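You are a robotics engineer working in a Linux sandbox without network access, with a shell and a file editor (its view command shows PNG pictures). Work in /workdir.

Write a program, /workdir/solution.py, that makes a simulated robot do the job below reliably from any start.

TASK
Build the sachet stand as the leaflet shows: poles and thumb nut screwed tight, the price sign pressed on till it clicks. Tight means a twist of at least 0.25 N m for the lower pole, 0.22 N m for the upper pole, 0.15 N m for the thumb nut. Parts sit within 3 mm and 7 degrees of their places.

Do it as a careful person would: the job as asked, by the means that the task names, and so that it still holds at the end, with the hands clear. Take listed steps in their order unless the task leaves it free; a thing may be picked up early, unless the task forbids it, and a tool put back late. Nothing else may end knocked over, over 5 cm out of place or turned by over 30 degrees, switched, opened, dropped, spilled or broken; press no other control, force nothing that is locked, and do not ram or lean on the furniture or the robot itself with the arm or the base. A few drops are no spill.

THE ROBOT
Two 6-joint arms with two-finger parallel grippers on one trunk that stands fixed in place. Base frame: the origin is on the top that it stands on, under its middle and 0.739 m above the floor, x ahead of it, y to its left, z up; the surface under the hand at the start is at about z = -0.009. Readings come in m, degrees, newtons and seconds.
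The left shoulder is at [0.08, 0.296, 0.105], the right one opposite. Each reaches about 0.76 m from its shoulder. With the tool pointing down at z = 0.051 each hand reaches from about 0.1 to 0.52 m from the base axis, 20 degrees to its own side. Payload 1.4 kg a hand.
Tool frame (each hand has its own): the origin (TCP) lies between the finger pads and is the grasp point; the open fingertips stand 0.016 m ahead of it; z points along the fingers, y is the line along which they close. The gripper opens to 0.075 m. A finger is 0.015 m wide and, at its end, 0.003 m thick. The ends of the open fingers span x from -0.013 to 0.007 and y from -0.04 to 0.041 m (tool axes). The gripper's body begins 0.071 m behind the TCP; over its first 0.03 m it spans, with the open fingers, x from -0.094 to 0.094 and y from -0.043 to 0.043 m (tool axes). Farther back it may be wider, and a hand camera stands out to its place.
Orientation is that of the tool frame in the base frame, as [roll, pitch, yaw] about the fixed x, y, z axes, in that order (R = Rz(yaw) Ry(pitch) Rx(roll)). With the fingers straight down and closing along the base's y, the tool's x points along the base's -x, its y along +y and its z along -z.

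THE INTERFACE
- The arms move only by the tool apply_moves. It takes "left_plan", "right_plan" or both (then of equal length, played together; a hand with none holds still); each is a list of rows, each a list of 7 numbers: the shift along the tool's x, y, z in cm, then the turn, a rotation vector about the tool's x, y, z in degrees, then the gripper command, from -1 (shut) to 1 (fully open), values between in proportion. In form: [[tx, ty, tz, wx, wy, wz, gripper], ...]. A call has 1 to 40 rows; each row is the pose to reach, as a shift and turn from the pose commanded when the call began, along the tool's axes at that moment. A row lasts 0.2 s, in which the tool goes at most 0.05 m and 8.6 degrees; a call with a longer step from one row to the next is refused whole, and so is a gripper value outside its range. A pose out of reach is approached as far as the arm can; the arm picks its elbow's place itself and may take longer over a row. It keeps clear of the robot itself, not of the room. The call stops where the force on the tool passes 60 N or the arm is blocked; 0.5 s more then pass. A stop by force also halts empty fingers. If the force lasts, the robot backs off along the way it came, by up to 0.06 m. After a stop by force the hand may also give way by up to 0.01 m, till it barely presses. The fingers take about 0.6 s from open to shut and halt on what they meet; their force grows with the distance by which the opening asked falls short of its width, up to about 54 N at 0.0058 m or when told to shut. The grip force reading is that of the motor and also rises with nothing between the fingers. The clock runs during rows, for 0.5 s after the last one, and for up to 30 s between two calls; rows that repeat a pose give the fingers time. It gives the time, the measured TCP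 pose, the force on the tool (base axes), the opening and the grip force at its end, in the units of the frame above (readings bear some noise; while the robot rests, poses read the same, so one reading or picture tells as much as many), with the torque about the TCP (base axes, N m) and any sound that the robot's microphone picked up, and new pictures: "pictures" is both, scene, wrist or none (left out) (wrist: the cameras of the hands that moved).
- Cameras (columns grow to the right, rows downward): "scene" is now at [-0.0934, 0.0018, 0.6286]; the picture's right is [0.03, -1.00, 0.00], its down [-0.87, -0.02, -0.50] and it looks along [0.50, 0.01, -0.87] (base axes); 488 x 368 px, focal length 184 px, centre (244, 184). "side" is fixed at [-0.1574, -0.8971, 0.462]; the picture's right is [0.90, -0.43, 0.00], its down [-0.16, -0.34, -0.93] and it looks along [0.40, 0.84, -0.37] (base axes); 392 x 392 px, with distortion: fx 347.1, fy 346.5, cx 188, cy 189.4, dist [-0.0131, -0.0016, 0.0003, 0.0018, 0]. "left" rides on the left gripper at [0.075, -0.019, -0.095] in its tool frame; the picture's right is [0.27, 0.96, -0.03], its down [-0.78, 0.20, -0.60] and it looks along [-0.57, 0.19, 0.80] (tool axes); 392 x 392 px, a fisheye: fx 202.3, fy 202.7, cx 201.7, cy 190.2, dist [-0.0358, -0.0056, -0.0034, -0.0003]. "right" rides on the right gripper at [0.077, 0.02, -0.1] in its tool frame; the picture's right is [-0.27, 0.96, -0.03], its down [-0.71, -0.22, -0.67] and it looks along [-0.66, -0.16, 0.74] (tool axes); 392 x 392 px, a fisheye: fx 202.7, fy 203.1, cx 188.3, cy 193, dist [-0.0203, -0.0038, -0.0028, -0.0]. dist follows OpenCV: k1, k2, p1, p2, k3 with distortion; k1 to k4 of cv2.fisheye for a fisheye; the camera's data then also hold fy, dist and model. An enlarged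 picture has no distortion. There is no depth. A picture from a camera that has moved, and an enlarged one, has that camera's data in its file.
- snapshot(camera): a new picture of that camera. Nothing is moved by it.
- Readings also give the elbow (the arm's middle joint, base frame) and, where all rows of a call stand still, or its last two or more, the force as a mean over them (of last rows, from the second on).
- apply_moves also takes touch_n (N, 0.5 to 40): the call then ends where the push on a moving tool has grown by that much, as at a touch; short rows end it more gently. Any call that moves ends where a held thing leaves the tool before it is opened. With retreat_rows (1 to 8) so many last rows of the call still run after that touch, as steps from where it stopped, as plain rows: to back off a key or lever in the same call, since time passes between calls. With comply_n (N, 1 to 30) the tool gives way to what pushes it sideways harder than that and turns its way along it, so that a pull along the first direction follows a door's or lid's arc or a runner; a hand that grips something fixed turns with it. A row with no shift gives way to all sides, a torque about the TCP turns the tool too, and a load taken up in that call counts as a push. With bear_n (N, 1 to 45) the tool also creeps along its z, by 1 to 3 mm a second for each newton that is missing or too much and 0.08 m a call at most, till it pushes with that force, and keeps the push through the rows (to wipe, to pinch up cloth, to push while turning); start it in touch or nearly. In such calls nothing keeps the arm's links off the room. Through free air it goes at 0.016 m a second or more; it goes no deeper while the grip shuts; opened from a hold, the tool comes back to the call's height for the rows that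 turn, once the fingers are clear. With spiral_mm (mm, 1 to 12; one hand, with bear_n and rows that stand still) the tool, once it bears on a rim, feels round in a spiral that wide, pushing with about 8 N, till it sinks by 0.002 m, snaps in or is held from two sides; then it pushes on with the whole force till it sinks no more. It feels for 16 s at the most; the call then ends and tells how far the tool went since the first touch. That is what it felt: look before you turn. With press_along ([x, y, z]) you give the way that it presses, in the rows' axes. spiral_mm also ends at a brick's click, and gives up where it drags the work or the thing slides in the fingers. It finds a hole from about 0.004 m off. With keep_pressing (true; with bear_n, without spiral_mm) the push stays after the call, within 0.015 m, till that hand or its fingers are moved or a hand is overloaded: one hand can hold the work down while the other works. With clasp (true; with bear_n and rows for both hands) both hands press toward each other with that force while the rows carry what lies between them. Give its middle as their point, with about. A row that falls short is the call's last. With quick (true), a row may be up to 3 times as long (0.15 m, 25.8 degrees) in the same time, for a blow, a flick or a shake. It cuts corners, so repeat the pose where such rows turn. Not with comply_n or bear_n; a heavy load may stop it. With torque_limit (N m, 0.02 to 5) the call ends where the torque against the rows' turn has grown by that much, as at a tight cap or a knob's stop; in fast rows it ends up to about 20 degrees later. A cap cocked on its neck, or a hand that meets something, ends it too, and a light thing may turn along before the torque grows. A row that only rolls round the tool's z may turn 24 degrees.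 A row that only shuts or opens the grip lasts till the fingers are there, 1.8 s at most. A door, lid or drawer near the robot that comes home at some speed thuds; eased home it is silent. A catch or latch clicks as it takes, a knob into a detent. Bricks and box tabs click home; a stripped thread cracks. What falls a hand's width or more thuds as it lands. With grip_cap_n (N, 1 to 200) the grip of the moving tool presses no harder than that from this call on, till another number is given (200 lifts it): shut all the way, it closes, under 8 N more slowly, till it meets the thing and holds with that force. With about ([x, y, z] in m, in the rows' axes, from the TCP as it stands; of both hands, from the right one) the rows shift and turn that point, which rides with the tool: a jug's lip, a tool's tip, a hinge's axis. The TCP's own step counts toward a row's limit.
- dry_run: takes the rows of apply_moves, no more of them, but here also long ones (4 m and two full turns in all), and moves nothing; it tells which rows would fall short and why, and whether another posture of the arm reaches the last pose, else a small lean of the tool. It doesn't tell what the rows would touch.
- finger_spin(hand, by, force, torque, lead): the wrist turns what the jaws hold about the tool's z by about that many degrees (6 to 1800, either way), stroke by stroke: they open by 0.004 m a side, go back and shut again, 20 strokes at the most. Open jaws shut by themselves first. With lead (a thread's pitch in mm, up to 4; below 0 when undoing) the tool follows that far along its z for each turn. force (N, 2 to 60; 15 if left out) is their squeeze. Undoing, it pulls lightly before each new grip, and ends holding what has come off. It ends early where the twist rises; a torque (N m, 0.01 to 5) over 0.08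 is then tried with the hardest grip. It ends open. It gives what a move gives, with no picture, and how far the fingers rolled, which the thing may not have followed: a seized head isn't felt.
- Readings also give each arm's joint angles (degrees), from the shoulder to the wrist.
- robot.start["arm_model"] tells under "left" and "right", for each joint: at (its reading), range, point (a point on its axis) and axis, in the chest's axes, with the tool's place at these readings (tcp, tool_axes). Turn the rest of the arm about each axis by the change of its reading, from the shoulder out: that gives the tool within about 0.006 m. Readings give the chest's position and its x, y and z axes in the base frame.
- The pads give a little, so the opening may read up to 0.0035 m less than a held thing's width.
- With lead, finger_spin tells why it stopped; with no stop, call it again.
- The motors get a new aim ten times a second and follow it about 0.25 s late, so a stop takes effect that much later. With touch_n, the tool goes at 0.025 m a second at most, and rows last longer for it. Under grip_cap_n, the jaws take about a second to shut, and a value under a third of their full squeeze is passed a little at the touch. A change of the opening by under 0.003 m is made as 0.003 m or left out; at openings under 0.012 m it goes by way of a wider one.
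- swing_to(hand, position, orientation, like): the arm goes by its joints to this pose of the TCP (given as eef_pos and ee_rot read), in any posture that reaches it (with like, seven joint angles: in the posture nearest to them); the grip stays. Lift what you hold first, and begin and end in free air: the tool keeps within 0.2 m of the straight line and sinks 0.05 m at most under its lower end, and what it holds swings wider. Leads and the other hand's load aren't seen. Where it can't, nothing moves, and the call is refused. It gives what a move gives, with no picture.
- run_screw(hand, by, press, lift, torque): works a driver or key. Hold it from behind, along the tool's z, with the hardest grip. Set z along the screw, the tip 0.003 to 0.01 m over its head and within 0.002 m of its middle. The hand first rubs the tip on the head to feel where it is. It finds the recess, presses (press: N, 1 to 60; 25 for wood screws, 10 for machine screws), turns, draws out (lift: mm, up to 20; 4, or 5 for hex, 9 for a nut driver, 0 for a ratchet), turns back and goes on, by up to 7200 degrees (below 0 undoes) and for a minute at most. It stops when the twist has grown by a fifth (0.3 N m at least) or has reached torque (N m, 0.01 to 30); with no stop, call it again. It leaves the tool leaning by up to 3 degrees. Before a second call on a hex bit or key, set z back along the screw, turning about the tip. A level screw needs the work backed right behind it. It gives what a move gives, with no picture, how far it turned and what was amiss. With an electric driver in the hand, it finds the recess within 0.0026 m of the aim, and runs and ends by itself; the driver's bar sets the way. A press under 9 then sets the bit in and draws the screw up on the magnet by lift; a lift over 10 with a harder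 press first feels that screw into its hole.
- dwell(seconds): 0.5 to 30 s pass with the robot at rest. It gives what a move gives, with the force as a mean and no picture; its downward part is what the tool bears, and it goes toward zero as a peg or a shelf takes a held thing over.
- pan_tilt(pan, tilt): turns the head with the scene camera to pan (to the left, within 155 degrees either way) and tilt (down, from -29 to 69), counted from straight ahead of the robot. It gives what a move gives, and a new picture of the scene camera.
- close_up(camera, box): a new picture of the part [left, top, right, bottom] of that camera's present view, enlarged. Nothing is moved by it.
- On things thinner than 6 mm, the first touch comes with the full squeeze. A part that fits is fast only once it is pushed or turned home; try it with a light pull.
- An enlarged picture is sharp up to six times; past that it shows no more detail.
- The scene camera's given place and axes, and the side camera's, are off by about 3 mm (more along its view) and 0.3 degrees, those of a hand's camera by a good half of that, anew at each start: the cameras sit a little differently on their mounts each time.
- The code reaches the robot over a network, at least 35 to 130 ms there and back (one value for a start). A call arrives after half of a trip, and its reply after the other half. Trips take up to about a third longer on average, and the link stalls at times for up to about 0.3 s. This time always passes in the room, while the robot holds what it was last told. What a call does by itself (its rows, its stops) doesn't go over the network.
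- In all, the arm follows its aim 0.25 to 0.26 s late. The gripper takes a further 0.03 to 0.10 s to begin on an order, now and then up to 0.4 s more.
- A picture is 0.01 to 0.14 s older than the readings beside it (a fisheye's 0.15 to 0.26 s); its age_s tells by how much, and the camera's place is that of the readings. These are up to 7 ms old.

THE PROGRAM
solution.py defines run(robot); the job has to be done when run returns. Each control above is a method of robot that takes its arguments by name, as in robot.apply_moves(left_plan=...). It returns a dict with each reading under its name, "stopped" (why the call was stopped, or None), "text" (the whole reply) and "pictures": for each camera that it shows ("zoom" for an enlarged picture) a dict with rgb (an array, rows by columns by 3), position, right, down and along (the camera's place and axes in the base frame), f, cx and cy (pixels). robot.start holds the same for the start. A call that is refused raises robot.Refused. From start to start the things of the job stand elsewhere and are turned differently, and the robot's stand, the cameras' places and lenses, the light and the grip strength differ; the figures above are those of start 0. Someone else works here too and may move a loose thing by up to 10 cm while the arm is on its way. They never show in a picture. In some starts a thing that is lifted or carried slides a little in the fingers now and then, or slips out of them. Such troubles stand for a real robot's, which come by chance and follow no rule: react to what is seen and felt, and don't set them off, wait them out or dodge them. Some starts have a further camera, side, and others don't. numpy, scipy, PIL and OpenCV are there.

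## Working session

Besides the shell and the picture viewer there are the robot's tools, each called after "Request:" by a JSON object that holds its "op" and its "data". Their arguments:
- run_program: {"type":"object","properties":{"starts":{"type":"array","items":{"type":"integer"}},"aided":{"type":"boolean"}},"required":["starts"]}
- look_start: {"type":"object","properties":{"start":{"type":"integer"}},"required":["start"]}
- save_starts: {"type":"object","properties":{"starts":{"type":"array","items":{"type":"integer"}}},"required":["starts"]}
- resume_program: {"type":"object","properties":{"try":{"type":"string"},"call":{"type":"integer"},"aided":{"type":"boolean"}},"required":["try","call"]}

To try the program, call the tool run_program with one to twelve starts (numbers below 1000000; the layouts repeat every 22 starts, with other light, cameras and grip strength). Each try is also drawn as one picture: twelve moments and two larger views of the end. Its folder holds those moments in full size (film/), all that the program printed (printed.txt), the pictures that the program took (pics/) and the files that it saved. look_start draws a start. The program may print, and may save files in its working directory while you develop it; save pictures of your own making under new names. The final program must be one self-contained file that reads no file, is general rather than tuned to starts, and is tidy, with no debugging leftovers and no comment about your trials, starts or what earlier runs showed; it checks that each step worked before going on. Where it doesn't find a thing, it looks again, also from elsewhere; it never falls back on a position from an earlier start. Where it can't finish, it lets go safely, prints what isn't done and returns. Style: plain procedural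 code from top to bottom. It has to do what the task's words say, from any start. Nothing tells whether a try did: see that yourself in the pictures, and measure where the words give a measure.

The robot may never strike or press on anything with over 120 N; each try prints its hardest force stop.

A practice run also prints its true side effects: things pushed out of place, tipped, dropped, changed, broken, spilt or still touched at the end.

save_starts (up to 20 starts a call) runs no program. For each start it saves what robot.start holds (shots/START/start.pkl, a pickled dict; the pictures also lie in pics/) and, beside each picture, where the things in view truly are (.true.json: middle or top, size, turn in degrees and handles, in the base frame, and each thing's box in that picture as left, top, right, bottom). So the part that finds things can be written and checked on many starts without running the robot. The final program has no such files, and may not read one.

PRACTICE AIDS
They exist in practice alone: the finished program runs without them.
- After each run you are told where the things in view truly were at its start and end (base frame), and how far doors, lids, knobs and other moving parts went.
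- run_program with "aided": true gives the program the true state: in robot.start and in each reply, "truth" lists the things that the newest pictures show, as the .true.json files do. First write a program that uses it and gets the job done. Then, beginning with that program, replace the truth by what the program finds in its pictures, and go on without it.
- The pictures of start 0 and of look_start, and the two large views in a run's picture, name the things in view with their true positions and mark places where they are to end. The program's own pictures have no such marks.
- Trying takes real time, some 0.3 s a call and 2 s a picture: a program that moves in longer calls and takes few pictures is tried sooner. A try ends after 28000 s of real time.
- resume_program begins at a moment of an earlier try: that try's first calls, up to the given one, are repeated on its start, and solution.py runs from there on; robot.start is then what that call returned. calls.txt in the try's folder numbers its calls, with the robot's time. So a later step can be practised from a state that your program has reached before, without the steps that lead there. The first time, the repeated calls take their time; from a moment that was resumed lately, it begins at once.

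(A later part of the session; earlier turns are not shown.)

Request:
{"op": "run_program", "data": {"starts": [207,208,209,210,211,212,213,214,215,216,218,239]}}

```text
start 207: the program ran to its end; ended at 2199 s after 1130 calls; force stops 0; side effects: none; picture: runs/048_start207/film.png
truly, at the start (base frame, m): stand foot middle [0.338, -0.039, 0.014], turned 92.0 degrees; collar middle [0.108, -0.189, 0.0], turned 176.0 degrees; slotted hub middle [0.234, -0.133, 0.004], turned -2.0 degrees; hook arm middle [0.298, 0.354, 0.006], turned -6.0 degrees; hook arm middle [0.167, -0.038, 0.006], turned -26.0 degrees; hook arm middle [0.23, 0.027, 0.006], turned -85.0 degrees; hook arm middle [0.382, 0.196, 0.006], turned -65.0 degrees; hook arm middle [0.002, -0.167, 0.006], turned -16.0 degrees; hook arm middle [0.209, 0.19, 0.006], turned -69.0 degrees; hub cover middle [0.22, -0.286, -0.002], turned 66.0 degrees; lower pole middle [0.298, 0.24, 0.006], turned -172.0 degrees; upper pole middle [0.324, -0.147, 0.054], turned -101.0 degrees; thumb nut middle [0.169, 0.072, 0.0], turned -88.0 degrees; price sign middle [0.425, 0.253, 0.009], turned -81.0 degrees; rosette middle [0.33, -0.393, 0.002], turned -65.0 degrees; rosette middle [0.343, -0.474, 0.002], turned -77.0 degrees
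truly, at the end (base frame, m): stand foot middle [0.339, -0.04, 0.014], turned 81.0 degrees; collar middle [0.339, -0.04, 0.018], turned 169.0 degrees; slotted hub middle [0.339, -0.04, 0.175], turned 1.0 degrees; hook arm middle [0.289, -0.041, 0.18], turned -179.0 degrees; hook arm middle [0.313, 0.003, 0.18], turned 121.0 degrees; hook arm middle [0.366, -0.082, 0.18], turned -59.0 degrees; hook arm middle [0.363, 0.004, 0.18], turned 61.0 degrees; hook arm middle [0.389, -0.039, 0.18], turned 1.0 degrees; hook arm middle [0.315, -0.084, 0.18], turned -119.0 degrees; hub cover middle [0.339, -0.041, 0.189], turned 177.0 degrees; lower pole middle [0.339, -0.04, 0.064], turned -169.0 degrees; upper pole middle [0.339, -0.04, 0.155], turned -77.0 degrees; thumb nut middle [0.339, -0.04, 0.2], turned 121.0 degrees; price sign middle [0.339, -0.04, 0.222], turned -149.0 degrees; rosette middle [0.33, -0.393, 0.002], turned -65.0 degrees; rosette middle [0.252, -0.454, 0.002], turned -39.0 degrees
The sachet stand is built.
calls 1130 real s 3260

start 208: the program ran to its end; ended at 1966 s after 1139 calls; force stops 0; side effects: none; picture: runs/048_start208/film.png
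truly, at the start (base frame, m): stand foot middle [0.361, -0.006, 0.02], turned -114.0 degrees; collar middle [0.405, 0.236, 0.006], turned -22.0 degrees; slotted hub middle [0.25, -0.225, 0.01], turned 160.0 degrees; hook arm middle [0.447, 0.14, 0.012], turned 150.0 degrees; hook arm middle [0.165, 0.289, 0.012], turned 75.0 degrees; hook arm middle [0.249, 0.062, 0.012], turned 77.0 degrees; hook arm middle [0.34, 0.189, 0.012], turned 32.0 degrees; hook arm middle [0.481, 0.042, 0.012], turned 69.0 degrees; hook arm middle [0.241, 0.184, 0.012], turned -34.0 degrees; hub cover middle [0.138, 0.116, 0.003], turned -60.0 degrees; lower pole middle [0.381, 0.348, 0.011], turned 75.0 degrees; upper pole middle [0.411, -0.149, 0.061], turned -89.0 degrees; thumb nut middle [0.426, -0.266, 0.005], turned 44.0 degrees; price sign middle [0.504, 0.296, 0.015], turned -136.0 degrees; rosette middle [0.409, -0.393, 0.007], turned -72.0 degrees; rosette middle [0.278, -0.308, 0.007], turned -144.0 degrees
truly, at the end (base frame, m): stand foot middle [0.36, -0.008, 0.02], turned -125.0 degrees; collar middle [0.36, -0.009, 0.023], turned 176.0 degrees; slotted hub middle [0.36, -0.008, 0.185], turned 70.0 degrees; hook arm middle [0.343, -0.057, 0.19], turned -110.0 degrees; hook arm middle [0.327, 0.03, 0.19], turned 130.0 degrees; hook arm middle [0.394, -0.047, 0.19], turned -50.0 degrees; hook arm middle [0.411, 0.001, 0.19], turned 10.0 degrees; hook arm middle [0.377, 0.04, 0.19], turned 70.0 degrees; hook arm middle [0.31, -0.018, 0.19], turned -170.0 degrees; hub cover middle [0.36, -0.009, 0.199], turned -100.0 degrees; lower pole middle [0.36, -0.008, 0.071], turned -10.0 degrees; upper pole middle [0.36, -0.008, 0.164], turned -128.0 degrees; thumb nut middle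 [0.36, -0.008, 0.21], turned 11.0 degrees; price sign middle [0.36, -0.008, 0.232], turned -167.0 degrees; rosette middle [0.278, -0.308, 0.007], turned -144.0 degrees; rosette middle [0.262, -0.44, 0.007], turned -104.0 degrees
The sachet stand is built.
calls 1139 real s 2804

start 209: the program ran to its end; ended at 2006 s after 1161 calls; force stops 0; side effects: none; picture: runs/048_start209/film.png
truly, at the start (base frame, m): stand foot middle [0.331, 0.045, 0.016], turned -79.0 degrees; collar middle [0.347, 0.255, 0.001], turned -59.0 degrees; slotted hub middle [0.23, 0.322, 0.005], turned 36.0 degrees; hook arm middle [0.171, 0.033, 0.008], turned 122.0 degrees; hook arm middle [0.437, -0.171, 0.008], turned 24.0 degrees; hook arm middle [0.219, 0.107, 0.008], turned -98.0 degrees; hook arm middle [0.373, 0.403, 0.008], turned -66.0 degrees; hook arm middle [0.347, 0.191, 0.008], turned -32.0 degrees; hook arm middle [0.412, 0.249, 0.008], turned 84.0 degrees; hub cover middle [0.326, -0.297, -0.002], turned -41.0 degrees; lower pole middle [0.44, 0.081, 0.007], turned 96.0 degrees; upper pole middle [0.415, -0.029, 0.06], turned -114.0 degrees; thumb nut middle [0.148, -0.245, 0.0], turned -78.0 degrees; price sign middle [0.311, -0.125, 0.011], turned 45.0 degrees; rosette middle [0.411, -0.349, 0.002], turned -99.0 degrees; rosette middle [0.37, -0.402, 0.002], turned -66.0 degrees
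truly, at the end (base frame, m): stand foot middle [0.331, 0.046, 0.016], turned -91.0 degrees; collar middle [0.332, 0.046, 0.02], turned -135.0 degrees; slotted hub middle [0.332, 0.046, 0.195], turned -141.0 degrees; hook arm middle [0.289, 0.011, 0.201], turned -141.0 degrees; hook arm middle [0.323, 0.101, 0.201], turned 99.0 degrees; hook arm middle [0.384, 0.026, 0.201], turned -21.0 degrees; hook arm middle [0.341, -0.009, 0.201], turned -81.0 degrees; hook arm middle [0.28, 0.066, 0.201], turned 159.0 degrees; hook arm middle [0.375, 0.081, 0.201], turned 39.0 degrees; hub cover middle [0.332, 0.046, 0.211], turned 27.0 degrees; lower pole middle [0.331, 0.046, 0.071], turned 139.0 degrees; upper pole middle [0.331, 0.046, 0.172], turned -138.0 degrees; thumb nut middle [0.331, 0.046, 0.222], turned -180.0 degrees; price sign middle [0.331, 0.046, 0.247], turned 19.0 degrees; plug-in bulb middle [0.249, -0.368, 0.002], turned -104.0 degrees; plug-in bulb middle [0.186, -0.353, 0.002], turned -115.0 degrees
s nut 896 1; s nut 934 1; The sachet stand is built.
calls 1161 real s 2934

start 210: the simulator could not run this start; take another

start 211: the program ran to its end; ended at 1884 s after 1075 calls; force stops 0; side effects: none; picture: runs/048_start211/film.png
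truly, at the start (base frame, m): stand foot middle [0.331, 0.016, 0.012], turned -103.0 degrees; collar middle [0.229, 0.26, -0.002], turned 0.0 degrees; slotted hub middle [0.211, 0.022, 0.002], turned -179.0 degrees; hook arm middle [0.435, 0.089, 0.004], turned -106.0 degrees; hook arm middle [0.346, 0.172, 0.004], turned -38.0 degrees; hook arm middle [0.196, -0.089, 0.004], turned 161.0 degrees; hook arm middle [0.353, 0.322, 0.004], turned 0.0 degrees; hook arm middle [0.373, 0.414, 0.004], turned 22.0 degrees; hook arm middle [0.426, 0.182, 0.004], turned 14.0 degrees; hub cover middle [0.367, -0.23, -0.005], turned -3.0 degrees; lower pole middle [0.276, -0.22, 0.004], turned -99.0 degrees; upper pole middle [0.343, -0.113, 0.054], turned -84.0 degrees; thumb nut middle [0.083, -0.102, -0.003], turned 150.0 degrees; price sign middle [0.111, 0.073, 0.008], turned 60.0 degrees; rosette middle [0.316, -0.353, 0.0], turned -44.0 degrees; rosette middle [0.438, -0.403, 0.0], turned -62.0 degrees
truly, at the end (base frame, m): stand foot middle [0.331, 0.017, 0.012], turned -107.0 degrees; collar middle [0.331, 0.017, 0.016], turned -78.0 degrees; slotted hub middle [0.331, 0.017, 0.181], turned 154.0 degrees; hook arm middle [0.375, 0.046, 0.187], turned 34.0 degrees; hook arm middle [0.288, -0.012, 0.187], turned -146.0 degrees; hook arm middle [0.378, -0.006, 0.187], turned -26.0 degrees; hook arm middle [0.284, 0.04, 0.187], turned 154.0 degrees; hook arm middle [0.328, 0.069, 0.187], turned 94.0 degrees; hook arm middle [0.335, -0.035, 0.187], turned -86.0 degrees; hub cover middle [0.331, 0.017, 0.197], turned -22.0 degrees; lower pole middle [0.331, 0.017, 0.065], turned 33.0 degrees; upper pole middle [0.331, 0.017, 0.16], turned 46.0 degrees; thumb nut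 middle [0.331, 0.017, 0.207], turned -4.0 degrees; price sign middle [0.331, 0.017, 0.23], turned 135.0 degrees; plug-in bulb middle [0.253, -0.36, 0.001], turned -83.0 degrees; rosette middle [0.316, -0.353, 0.0], turned -44.0 degrees
The sachet stand is built.
calls 1075 real s 2726

start 212: the program ran to its end; ended at 1935 s after 1087 calls; force stops 0; side effects: none; picture: runs/048_start212/film.png
truly, at the start (base frame, m): stand foot middle [0.349, 0.039, 0.016], turned -72.0 degrees; collar middle [0.218, -0.136, 0.001], turned 100.0 degrees; slotted hub middle [0.382, -0.2, 0.005], turned -5.0 degrees; hook arm middle [0.293, 0.195, 0.008], turned -119.0 degrees; hook arm middle [0.411, -0.091, 0.008], turned 62.0 degrees; hook arm middle [0.375, 0.408, 0.008], turned -139.0 degrees; hook arm middle [0.414, 0.26, 0.008], turned -13.0 degrees; hook arm middle [0.278, -0.185, 0.008], turned 174.0 degrees; hook arm middle [0.135, 0.225, 0.008], turned -113.0 degrees; hub cover middle [0.307, -0.109, -0.002], turned -52.0 degrees; lower pole middle [0.272, 0.389, 0.007], turned 46.0 degrees; upper pole middle [0.479, -0.113, 0.062], turned -86.0 degrees; thumb nut middle [0.168, 0.015, 0.0], turned -178.0 degrees; price sign middle [0.299, 0.277, 0.011], turned -92.0 degrees; rosette middle [0.387, -0.363, 0.002], turned -53.0 degrees; rosette middle [0.464, -0.362, 0.002], turned -76.0 degrees
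truly, at the end (base frame, m): stand foot middle [0.348, 0.04, 0.016], turned -76.0 degrees; collar middle [0.348, 0.04, 0.02], turned 105.0 degrees; slotted hub middle [0.349, 0.039, 0.199], turned -74.0 degrees; hook arm middle [0.404, 0.025, 0.205], turned -14.0 degrees; hook arm middle [0.364, -0.015, 0.205], turned -74.0 degrees; hook arm middle [0.294, 0.053, 0.205], turned 166.0 degrees; hook arm middle [0.334, 0.094, 0.205], turned 106.0 degrees; hook arm middle [0.309, -0.001, 0.205], turned -134.0 degrees; hook arm middle [0.388, 0.08, 0.205], turned 46.0 degrees; hub cover middle [0.349, 0.04, 0.215], turned -87.0 degrees; lower pole middle [0.348, 0.04, 0.073], turned 143.0 degrees; upper pole middle [0.348, 0.04, 0.176], turned -92.0 degrees; thumb nut middle [0.348, 0.04, 0.227], turned -97.0 degrees; price sign middle [0.348, 0.04, 0.252], turned -151.0 degrees; plug-in bulb middle [0.293, -0.328, 0.002], turned -88.0 degrees; plug-in bulb middle [0.25, -0.396, 0.002], turned -101.0 degrees
The sachet stand is built.
calls 1087 real s 2860

start 213: the program ran to its end; ended at 1901 s after 1051 calls; force stops 0; side effects: none; picture: runs/048_start213/film.png
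truly, at the start (base frame, m): stand foot middle [0.368, 0.06, 0.013], turned 90.0 degrees; collar middle [0.449, 0.222, -0.002], turned 154.0 degrees; slotted hub middle [0.337, 0.452, 0.003], turned -76.0 degrees; hook arm middle [0.459, 0.382, 0.005], turned 25.0 degrees; hook arm middle [0.074, 0.105, 0.005], turned -11.0 degrees; hook arm middle [0.483, 0.312, 0.005], turned 172.0 degrees; hook arm middle [0.177, 0.045, 0.005], turned -158.0 degrees; hook arm middle [0.381, 0.271, 0.005], turned 5.0 degrees; hook arm middle [0.293, 0.377, 0.005], turned -48.0 degrees; hub cover middle [0.472, -0.204, -0.005], turned -10.0 degrees; lower pole middle [0.476, 0.097, 0.004], turned 121.0 degrees; upper pole middle [0.364, -0.094, 0.057], turned -101.0 degrees; thumb nut middle [0.275, -0.044, -0.003], turned -56.0 degrees; price sign middle [0.108, -0.032, 0.008], turned 165.0 degrees; rosette middle [0.336, -0.254, 0.0], turned -139.0 degrees; rosette middle [0.334, -0.352, 0.0], turned -132.0 degrees
truly, at the end (base frame, m): stand foot middle [0.366, 0.06, 0.013], turned 83.0 degrees; collar middle [0.366, 0.06, 0.017], turned 112.0 degrees; slotted hub middle [0.366, 0.06, 0.191], turned 162.0 degrees; hook arm middle [0.325, 0.023, 0.197], turned -138.0 degrees; hook arm middle [0.407, 0.097, 0.197], turned 42.0 degrees; hook arm middle [0.355, 0.114, 0.197], turned 102.0 degrees; hook arm middle [0.419, 0.043, 0.197], turned -18.0 degrees; hook arm middle [0.314, 0.077, 0.197], turned 162.0 degrees; hook arm middle [0.378, 0.006, 0.197], turned -78.0 degrees; hub cover middle [0.366, 0.06, 0.207], turned -27.0 degrees; lower pole middle [0.366, 0.06, 0.068], turned -121.0 degrees; upper pole middle [0.366, 0.06, 0.168], turned 94.0 degrees; thumb nut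 middle [0.366, 0.06, 0.218], turned -98.0 degrees; price sign middle [0.366, 0.06, 0.242], turned -79.0 degrees; plug-in bulb middle [0.236, -0.369, 0.001], turned -80.0 degrees; rosette middle [0.334, -0.352, 0.0], turned -132.0 degrees
The sachet stand is built.
calls 1051 real s 2789

start 214: the program ran to its end; ended at 1948 s after 1178 calls; force stops 0; side effects: none; picture: runs/048_start214/film.png
truly, at the start (base frame, m): stand foot middle [0.399, 0.289, 0.021], turned -167.0 degrees; collar middle [0.269, -0.061, 0.006], turned 72.0 degrees; slotted hub middle [0.366, 0.026, 0.01], turned -92.0 degrees; hook arm middle [0.24, 0.198, 0.013], turned 80.0 degrees; hook arm middle [0.454, 0.615, 0.013], turned 90.0 degrees; hook arm middle [0.329, 0.463, 0.013], turned -89.0 degrees; hook arm middle [0.258, 0.435, 0.013], turned -176.0 degrees; hook arm middle [0.059, 0.547, 0.013], turned 26.0 degrees; hook arm middle [0.097, 0.16, 0.013], turned -107.0 degrees; hub cover middle [0.185, 0.097, 0.003], turned 3.0 degrees; lower pole middle [0.51, 0.525, 0.012], turned -172.0 degrees; upper pole middle [0.365, 0.11, 0.064], turned -107.0 degrees; thumb nut middle [0.309, 0.605, 0.005], turned 5.0 degrees; price sign middle [0.228, 0.308, 0.016], turned -133.0 degrees; rosette middle [0.472, -0.325, 0.007], turned -132.0 degrees; rosette middle [0.37, -0.2, 0.007], turned -97.0 degrees
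truly, at the end (base frame, m): stand foot middle [0.398, 0.289, 0.021], turned -173.0 degrees; collar middle [0.398, 0.289, 0.025], turned 121.0 degrees; slotted hub middle [0.398, 0.289, 0.195], turned -98.0 degrees; hook arm middle [0.441, 0.256, 0.201], turned -38.0 degrees; hook arm middle [0.448, 0.31, 0.201], turned 22.0 degrees; hook arm middle [0.348, 0.269, 0.201], turned -158.0 degrees; hook arm middle [0.356, 0.323, 0.201], turned 142.0 degrees; hook arm middle [0.391, 0.236, 0.201], turned -98.0 degrees; hook arm middle [0.406, 0.343, 0.201], turned 82.0 degrees; hub cover middle [0.399, 0.289, 0.211], turned 86.0 degrees; lower pole middle [0.398, 0.289, 0.075], turned 145.0 degrees; upper pole middle [0.398, 0.289, 0.173], turned -118.0 degrees; thumb nut middle [0.398, 0.289, 0.222], turned 173.0 degrees; price sign middle [0.398, 0.289, 0.245], turned 151.0 degrees; lantern frame middle [0.328, -0.416, 0.026], turned -81.0 degrees; rosette middle [0.37, -0.2, 0.007], turned -97.0 degrees
s nut 60 1; s hook 490 1; s hook 653 1; s hook 742 1; The sachet stand is built.
calls 1178 real s 2731

start 215: the program ran to its end; ended at 1794 s after 1059 calls; force stops 0; side effects: none; picture: runs/048_start215/film.png
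truly, at the start (base frame, m): stand foot middle [0.385, 0.028, 0.012], turned -60.0 degrees; collar middle [0.374, -0.171, -0.002], turned 120.0 degrees; slotted hub middle [0.277, -0.132, 0.002], turned 3.0 degrees; hook arm middle [0.258, 0.187, 0.004], turned 106.0 degrees; hook arm middle [0.465, 0.221, 0.004], turned 133.0 degrees; hook arm middle [0.215, -0.014, 0.004], turned -145.0 degrees; hook arm middle [0.373, 0.186, 0.004], turned 41.0 degrees; hook arm middle [0.403, 0.441, 0.004], turned 144.0 degrees; hook arm middle [0.221, 0.107, 0.004], turned 17.0 degrees; hub cover middle [0.396, 0.32, -0.005], turned 111.0 degrees; lower pole middle [0.317, 0.275, 0.003], turned 139.0 degrees; upper pole middle [0.382, -0.095, 0.053], turned -116.0 degrees; thumb nut middle [0.126, -0.143, -0.003], turned -54.0 degrees; price sign middle [0.168, 0.304, 0.007], turned -114.0 degrees; rosette middle [0.333, -0.27, -0.001], turned -100.0 degrees; rosette middle [0.462, -0.34, -0.001], turned -46.0 degrees
truly, at the end (base frame, m): stand foot middle [0.385, 0.029, 0.012], turned -62.0 degrees; collar middle [0.385, 0.029, 0.015], turned 93.0 degrees; slotted hub middle [0.385, 0.029, 0.176], turned -86.0 degrees; hook arm middle [0.343, 0.0, 0.181], turned -146.0 degrees; hook arm middle [0.381, 0.079, 0.181], turned 94.0 degrees; hook arm middle [0.339, 0.051, 0.181], turned 154.0 degrees; hook arm middle [0.431, 0.006, 0.181], turned -26.0 degrees; hook arm middle [0.388, -0.022, 0.181], turned -86.0 degrees; hook arm middle [0.427, 0.057, 0.181], turned 34.0 degrees; hub cover middle [0.384, 0.029, 0.191], turned 74.0 degrees; lower pole middle [0.385, 0.029, 0.063], turned 87.0 degrees; upper pole middle [0.385, 0.029, 0.155], turned -85.0 degrees; thumb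 nut middle [0.385, 0.029, 0.201], turned -33.0 degrees; price sign middle [0.385, 0.029, 0.224], turned 125.0 degrees; rosette middle [0.303, -0.37, -0.001], turned -112.0 degrees; plug-in bulb middle [0.243, -0.395, 0.0], turned -148.0 degrees
x hub 400; s hub 401 1; The sachet stand is built.
calls 1059 real s 2800

start 216: the program ran to its end; ended at 1960 s after 1120 calls; force stops 0; side effects: none; picture: runs/048_start216/film.png
truly, at the start (base frame, m): stand foot middle [0.375, 0.057, 0.016], turned -8.0 degrees; collar middle [0.207, 0.075, 0.003], turned -175.0 degrees; slotted hub middle [0.244, -0.06, 0.007], turned 102.0 degrees; hook arm middle [0.379, 0.368, 0.009], turned 40.0 degrees; hook arm middle [0.236, 0.154, 0.009], turned 97.0 degrees; hook arm middle [0.318, -0.046, 0.009], turned 104.0 degrees; hook arm middle [0.221, 0.238, 0.009], turned -83.0 degrees; hook arm middle [0.171, 0.369, 0.009], turned 14.0 degrees; hook arm middle [0.359, 0.439, 0.009], turned -132.0 degrees; hub cover middle [0.506, -0.171, 0.0], turned -92.0 degrees; lower pole middle [0.326, 0.253, 0.008], turned -169.0 degrees; upper pole middle [0.372, -0.063, 0.055], turned -105.0 degrees; thumb nut middle [0.474, -0.056, 0.002], turned 9.0 degrees; price sign middle [0.31, 0.352, 0.012], turned 95.0 degrees; plug-in bulb middle [0.356, -0.29, 0.006], turned -39.0 degrees; rosette middle [0.429, -0.247, 0.005], turned -90.0 degrees
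truly, at the end (base frame, m): stand foot middle [0.373, 0.056, 0.016], turned -15.0 degrees; collar middle [0.373, 0.057, 0.02], turned -175.0 degrees; slotted hub middle [0.374, 0.056, 0.173], turned 40.0 degrees; hook arm middle [0.328, 0.073, 0.178], turned 160.0 degrees; hook arm middle [0.382, 0.008, 0.178], turned -80.0 degrees; hook arm middle [0.419, 0.039, 0.178], turned -20.0 degrees; hook arm middle [0.336, 0.025, 0.178], turned -140.0 degrees; hook arm middle [0.411, 0.087, 0.178], turned 40.0 degrees; hook arm middle [0.366, 0.104, 0.178], turned 100.0 degrees; hub cover middle [0.373, 0.056, 0.187], turned -81.0 degrees; lower pole middle [0.373, 0.056, 0.065], turned 48.0 degrees; upper pole middle [0.373, 0.056, 0.153], turned 109.0 degrees; thumb nut middle [0.373, 0.056, 0.197], turned 80.0 degrees; price sign middle [0.373, 0.056, 0.219], turned 40.0 degrees; plug-in bulb middle [0.264, -0.273, 0.006], turned -61.0 degrees; plug-in bulb middle [0.26, -0.426, 0.006], turned -26.0 degrees
s hook 57 1; The sachet stand is built.
calls 1120 real s 2967

start 218: the simulator could not run this start; take another

start 239: the program ran to its end; ended at 2334 s after 1395 calls; force stops 0; side effects: none; picture: runs/048_start239/film.png
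truly, at the start (base frame, m): stand foot middle [0.36, 0.056, 0.012], turned -115.0 degrees; collar middle [0.087, -0.09, -0.002], turned 2.0 degrees; slotted hub middle [0.136, 0.066, 0.002], turned 100.0 degrees; hook arm middle [0.173, 0.187, 0.004], turned 15.0 degrees; hook arm middle [0.384, 0.461, 0.004], turned 111.0 degrees; hook arm middle [0.238, 0.269, 0.004], turned -14.0 degrees; hook arm middle [0.333, -0.197, 0.004], turned 100.0 degrees; hook arm middle [0.49, 0.262, 0.004], turned 92.0 degrees; hub cover middle [0.214, -0.21, -0.005], turned -16.0 degrees; lower pole middle [0.45, 0.297, 0.003], turned 99.0 degrees; upper pole middle [0.396, -0.094, 0.053], turned -63.0 degrees; thumb nut middle [0.447, 0.136, -0.003], turned -111.0 degrees; price sign middle [0.402, 0.288, 0.007], turned 102.0 degrees; rosette middle [0.361, -0.294, -0.001], turned -99.0 degrees; rosette middle [0.423, -0.253, -0.001], turned -91.0 degrees; plug-in bulb middle [0.286, -0.279, 0.0], turned -70.0 degrees
truly, at the end (base frame, m): stand foot middle [0.357, 0.06, 0.012], turned -154.0 degrees; collar middle [0.357, 0.061, 0.016], turned -83.0 degrees; slotted hub middle [0.357, 0.059, 0.178], turned 158.0 degrees; hook arm middle [0.364, 0.008, 0.183], turned -82.0 degrees; hook arm middle [0.113, 0.335, -0.004], turned -91.0 degrees; hook arm middle [0.404, 0.04, 0.183], turned -22.0 degrees; hook arm middle [0.309, 0.079, 0.183], turned 158.0 degrees; hook arm middle [0.316, 0.028, 0.183], turned -142.0 degrees; hook arm middle [0.398, 0.091, 0.183], turned 38.0 degrees; hub cover middle [0.214, -0.21, -0.005], turned -16.0 degrees; lower pole middle [0.357, 0.06, 0.064], turned -95.0 degrees; upper pole middle [0.357, 0.06, 0.157], turned 129.0 degrees;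 thumb nut middle [0.447, 0.136, -0.003], turned -111.0 degrees; price sign middle [0.402, 0.288, 0.007], turned 102.0 degrees; plug-in bulb middle [0.288, -0.341, 0.0], turned -148.0 degrees; plug-in bulb middle [0.24, -0.298, 0.0], turned -78.0 degrees
s hook 59 1; s hook 902 1; x 6 935; s hook 935 1; x 6 969; s hook 969 1; x 6 1003; s hook 1003 1; s hook 1104 1; x 6 1202; s hook 1202 0; x 6 1298; x 6 1393; Not done: hook 6
Not done: cover
Not done: nut
Not done: sign
calls 1395 real s 3177
```

```bash
cd /workdir && cp -r src tmp/src_048 && ./dv 048_start239 895 1395 '' 220 | head -150
```

```text
[896] mv l 29} t 1704.0 [.1641,.32,.0441] F [-.1,.4,2.1] M [-.04,.05,.02] w .0251 .0
[896] MISS .5 3
[897] fit left hook sup .65 sh .63 sur 3 mm [.2 .7 -.7] deg [.3 .2 -.4]
[898] mv l 9} t 1706.6 [.1376,.3141,.021] F [2.7,.9,2.3] M [.02,-.26,.0] w .0251 .0
[899] mv l 2} t 1707.6 [.1374,.3136,.0204] F [2.2,1.6,1.1] M [.02,-.28,.04] w .0251 .1
[900] mv l 2,'grip_cap_n': 6} t 1709.8 [.1367,.3138,.0182] F [1.0,.3,.2] M [-.06,.02,.01] w .0 27.4
[901] mv l 2,'grip_cap_n': 200} t 1711.0 [.1352,.3159,.021] F [2.0,1.8,4.1] M [.06,-.51,.23] w .0248 .1
[902] mv l 7} t 1713.0 [.1672,.3229,.0462] F [-2.0,.3,-.2] M [.0,-.03,.02] w .0251 .0
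[903] SEARCH hook
[904] mv l 22} t 1718.1 [.3886,.2142,.3419] F [-.7,-.1,-1.0] M [.0,.02,.01] w .0251 .0
[904] MISS .4 1
[905] mv r 6} t 1720.0 [.389,-.295,.341] F [-1.3,-1.5,-3.6] M [.01,.04,-.03] w .0251 .1
[905] MISS .8 1
[914] mv l 8} t 1724.4 [.2609,.3434,.3341] F [.5,-.6,.8] M [-.04,.0,-.03] w .0251 .0
[914] MISS 1.0 1
[915] mv r 6} t 1726.2 [.2541,-.3352,.3294] F [1.3,.4,2.1] M [-.02,.04,.01] w .0251 .2
[915] MISS .4 1
[924] mv l 24} t 1734.9 [.2505,.3897,.1805] F [.4,-.2,1.4] M [.0,-.01,.0] w .0251 .1
[924] MISS .3 3
[925] fit left hook sup .85 sh .74 sur 3 mm [-.1 2. .7] deg [-.6 1.6 -1.6]
[925] MARK hook .77 [.12 .37 .01] False .85
[925] fit left hook sup .74 sh .83 sur 7 mm [-1.2 -1.5 -.9] deg [-.9 1.8 -2.6]
[925] MARK hook .7 [.12 .31 .01] False .74
[925] fit left hook sup .74 sh .84 sur 3 mm [-.5 .2 .2] deg [-.6 1.4 -1.9]
[925] MARK hook .71 [.11 .37 .01] False .74
[925] fit left hook sup .74 sh .82 sur 8 mm [-3.2 -1.3 0.] deg [-.9 2. -2.8]
[925] MARK hook .69 [.11 .31 .01] False .74
[925] fit left hook sup .75 sh .90 sur 18 mm [2.6 2.2 2.6] deg [-1.1 2.3 -2.5]
[925] MARK hook .75 [.12 .37 0.] False .75
[925] fit left hook sup .67 sh .88 sur 13 mm [-.4 .2 2.2] deg [-.9 2. -2.1]
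[925] MARK hook .67 [.12 .31 0.] False .67
[925] fit left hook sup .29 sh .75 sur 27 mm [6.5 4.3 .9] deg [-8.1 19. -26.1]
[925] MARK hook .27 [.11 .34 .01] False .29
[925] fit left hook sup .22 sh .75 sur 23 mm [2.4 4.9 2.] deg [-8. 19.2 -25.8]
[925] MARK hook .2 [.13 .33 .01] False .22
[925] fit left hook sup .09 sh .66 sur 5 mm [-2.2 -3.2 -1.6] deg [-1.3 3. -4.1]
[925] MARK hook .08 [.1 .27 .01] False .09
[925] fit left hook sup .50 sh .80 sur 85 mm [-22.2 -10.2 -.5] deg [-8. 19. -26.2]
[925] MARK hook .49 [.12 .29 0.] False .5
[925] fit left hook sup .43 sh .74 sur 68 mm [-19.2 -10.6 -.8] deg [-8.2 18.9 -26.6]
[925] MARK hook .39 [.1 .29 .01] False .43
[925] fit left hook sup .85 sh .73 sur 2 mm [-.1 -0. -.1] deg [0. -0. .1]
[925] OPTION hook .77 [.12 .37 .01] -91 [-.04 1. 0.] False True
[934] mv r 28} t 1743.7 [.065,.1208,.19] F [.7,.2,.9] M [-.05,.0,-.05] w .0251 .0
[934] MISS .4 3
[935] PLAN hook none None 3
[935] PLAN hook none None 4
[935] PLAN hook none None 5
[935] PLAN hook none None 6
[935] PLAN hook none None 7
[935] PLAN hook none None 8
[935] PLAN hook none None 9
[935] PLAN hook none None 10
[935] PLAN hook none None 11
[935] PLAN hook none None 12
[935] PLAN hook none None 13
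[935] PLAN hook none None 14
[935] PLAN hook none None 15
[935] PLAN hook none None 16
[935] PLAN hook none None 17
[935] PLAN hook none None 18
[935] PLAN hook none None 19
[935] PLAN hook none None 20
[935] STEP 6 False
[936] SEARCH hook
[937] mv l 27} t 1764.3 [.3865,.2138,.3419] F [-1.4,1.1,-2.2] M [.0,.02,-.01] w .0251 .1
[937] MISS .3 1
[938] mv r 26} t 1770.1 [.3883,-.2912,.3385] F [-.1,.2,-.9] M [-.02,-.04,.04] w .0251 .0
[938] MISS .4 1
[947] mv l 8} t 1774.5 [.2593,.3456,.3349] F [.9,-1.1,1.3] M [-.01,-.05,-.02] w .0251 .1
[947] MISS 1.1 1
[948] mv r 6} t 1776.4 [.2511,-.3347,.3306] F [.5,.3,.7] M [.03,-.03,.03] w .0251 .1
[948] MISS .9 1
[957] mv r 29} t 1786.1 [.3316,.0986,.2779] F [-2.9,-1.6,-3.2] M [-.04,.04,-.07] w .0251 .0
[958] mv r 13} t 1789.3 [.2018,.2403,.2005] F [2.0,3.1,1.1] M [-.05,-.01,-.02] w .0251 .1
[958] MISS .6 3
[959] fit right hook sup .79 sh .76 sur 3 mm [-1.7 .5 -5.] deg [-.8 .1 .3]
[959] MARK hook .73 [.12 .37 .01] False .79
[959] fit right hook sup .69 sh .86 sur 4 mm [-2.2 -0. -5.3] deg [-1.2 .7 .1]
[959] MARK hook .66 [.11 .37 .01] False .69
[959] fit right hook sup .67 sh .86 sur 11 mm [-1.6 .3 -9.1] deg [-1.7 .9 -.5]
[959] MARK hook .63 [.12 .31 .01] False .67
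[959] fit right hook sup .63 sh 1.00 sur 8 mm [-.8 2.5 -7.2] deg [-.6 -.3 .2]
[959] MARK hook .66 [.12 .37 0.] False .63
[959] fit right hook sup .68 sh .87 sur 8 mm [-4.3 -3.5 2.8] deg [-1.4 1.2 -.6]
[959] MARK hook .68 [.12 .31 0.] False .68
[959] fit right hook sup .67 sh .87 sur 12 mm [-7.2 -1.7 -6.2] deg [-1.9 1.2 -.8]
[959] MARK hook .64 [.11 .31 .01] False .67
[959] fit right hook sup .29 sh 1.00 sur 6 mm [-3.3 4.9 -2.] deg [-1.2 .5 -0.]
[959] MARK hook .32 [-.13 .25 0.] False .29
[959] fit right hook sup .65 sh .86 sur 38 mm [11.3 14.6 -.7] deg [8.2 -10.6 5.8]
[959] MARK hook .62 [.11 .31 .01] False .65
[959] fit right hook sup .17 sh 1.00 sur 1 mm [1.8 -.6 1.5] deg [-1.1 .7 -.3]
[959] MARK hook .17 [.16 .35 .01] False .17
[959] fit right hook sup .23 sh 1.00 sur 6 mm [-5.6 -3.1 3.6] deg [-6.4 6.6 -3.3]
[959] MARK hook .23 [-.07 .24 .01] False .23
[959] fit right hook sup .37 sh .80 sur 18 mm [-3. 5. 10.7] deg [-10.7 11.3 -6.]
[959] MARK hook .35 [.11 .35 .01] False .37
[959] fit right hook sup .30 sh 1.00 sur 3 mm [3. 1.7 .4] deg [-7.4 7.9 -3.8]
[959] MARK hook .33 [-.06 .24 0.] False .3
[959] fit right hook sup .79 sh .73 sur 2 mm [.1 -.1 -.2] deg [.1 -.1 .1]
[959] OPTION hook .65 [.12 .37 .01] -89 [-.04 1. 0.] False True
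[968] mv r 15} t 1795.4 [.1553,.156,.1827] F [.7,3.1,.0] M [-.03,.01,.01] w .0251 .0
[968] MISS .5 3
[969] PLAN hook none None 0
[969] PLAN hook none None 1
[969] PLAN hook none None 2
[969] PLAN hook none None 3
[969] PLAN hook none None 4
[969] PLAN hook none None 5
[969] PLAN hook none None 6
[969] PLAN hook none None 7
[969] PLAN hook none None 8
[969] PLAN hook none None 9
[969] PLAN hook none None 10
[969] PLAN hook none None 11
[969] PLAN hook none None 12
[969] PLAN hook none None 13
[969] PLAN hook none None 14
[969] PLAN hook none None 15
[969] PLAN hook none None 16
[969] PLAN hook none None 17
[969] PLAN hook none None 18
[969] PLAN hook none None 19
[969] PLAN hook none None 20
[969] STEP 6 False
[970] SEARCH hook
[971] mv l 8} t 1817.2 [.3923,.215,.3454] F [-.9,.4,-4.0] M [-.02,-.01,-.01] w .0251 .1
[971] MISS .9 1
[972] mv r 31} t 1824.0 [.3857,-.2937,.3416] F [.5,.0,-1.6] M [-.05,-.07,-.01] w .0251 .1
[972] MISS .5 1
[981] mv l 8} t 1828.6 [.2604,.3416,.3315] F [.4,.3,.7] M [.0,.02,-.01] w .0251 .0
[981] MISS .9 1
[982] mv r 6} t 1830.4 [.2526,-.3353,.3297] F [.8,-.3,2.0] M [.04,.03,-.02] w .0251 .1
[982] MISS .4 1
[991] mv l 24} t 1839.1 [.2855,.4099,.186] F [.5,-1.1,.6] M [.04,-.03,-.06] w .0251 .0
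[991] MISS .3 3
[992] fit left hook sup .85 sh .74 sur 4 mm [.1 2.1 .9] deg [-.6 1.7 -1.5]
[992] MARK hook .78 [.13 .37 .01] False .85
[992] fit left hook sup .75 sh .84 sur 4 mm [.1 .3 -.7] deg [-.6 2. -1.8]
[992] MARK hook .71 [.11 .37 .01] False .75
[992] fit left hook sup .75 sh .83 sur 8 mm [-1.9 -1.5 -1.5] deg [-.9 2.7 -2.7]
[992] MARK hook .71 [.12 .31 .01] False .75
[992] fit left hook sup .75 sh .82 sur 9 mm [-2.9 -1.6 -1.3] deg [-1. 3. -3.1]
[992] MARK hook .71 [.11 .31 .01] False .75
[992] fit left hook sup .74 sh .90 sur 8 mm [.3 -.3 1.6] deg [-.8 1.9 -1.8]
[992] MARK hook .74 [.12 .31 0.] False .74
[992] fit left hook sup .79 sh .90 sur 12 mm [3. 1.7 2.2] deg [-1. 2.6 -2.5]
[992] MARK hook .8 [.12 .37 0.] False .79
[992] fit left hook sup .24 sh .75 sur 30 mm [5.2 5.9 3.2] deg [-7.6 22.4 -27.]
```

View /workdir/runs/048_start239/film.png

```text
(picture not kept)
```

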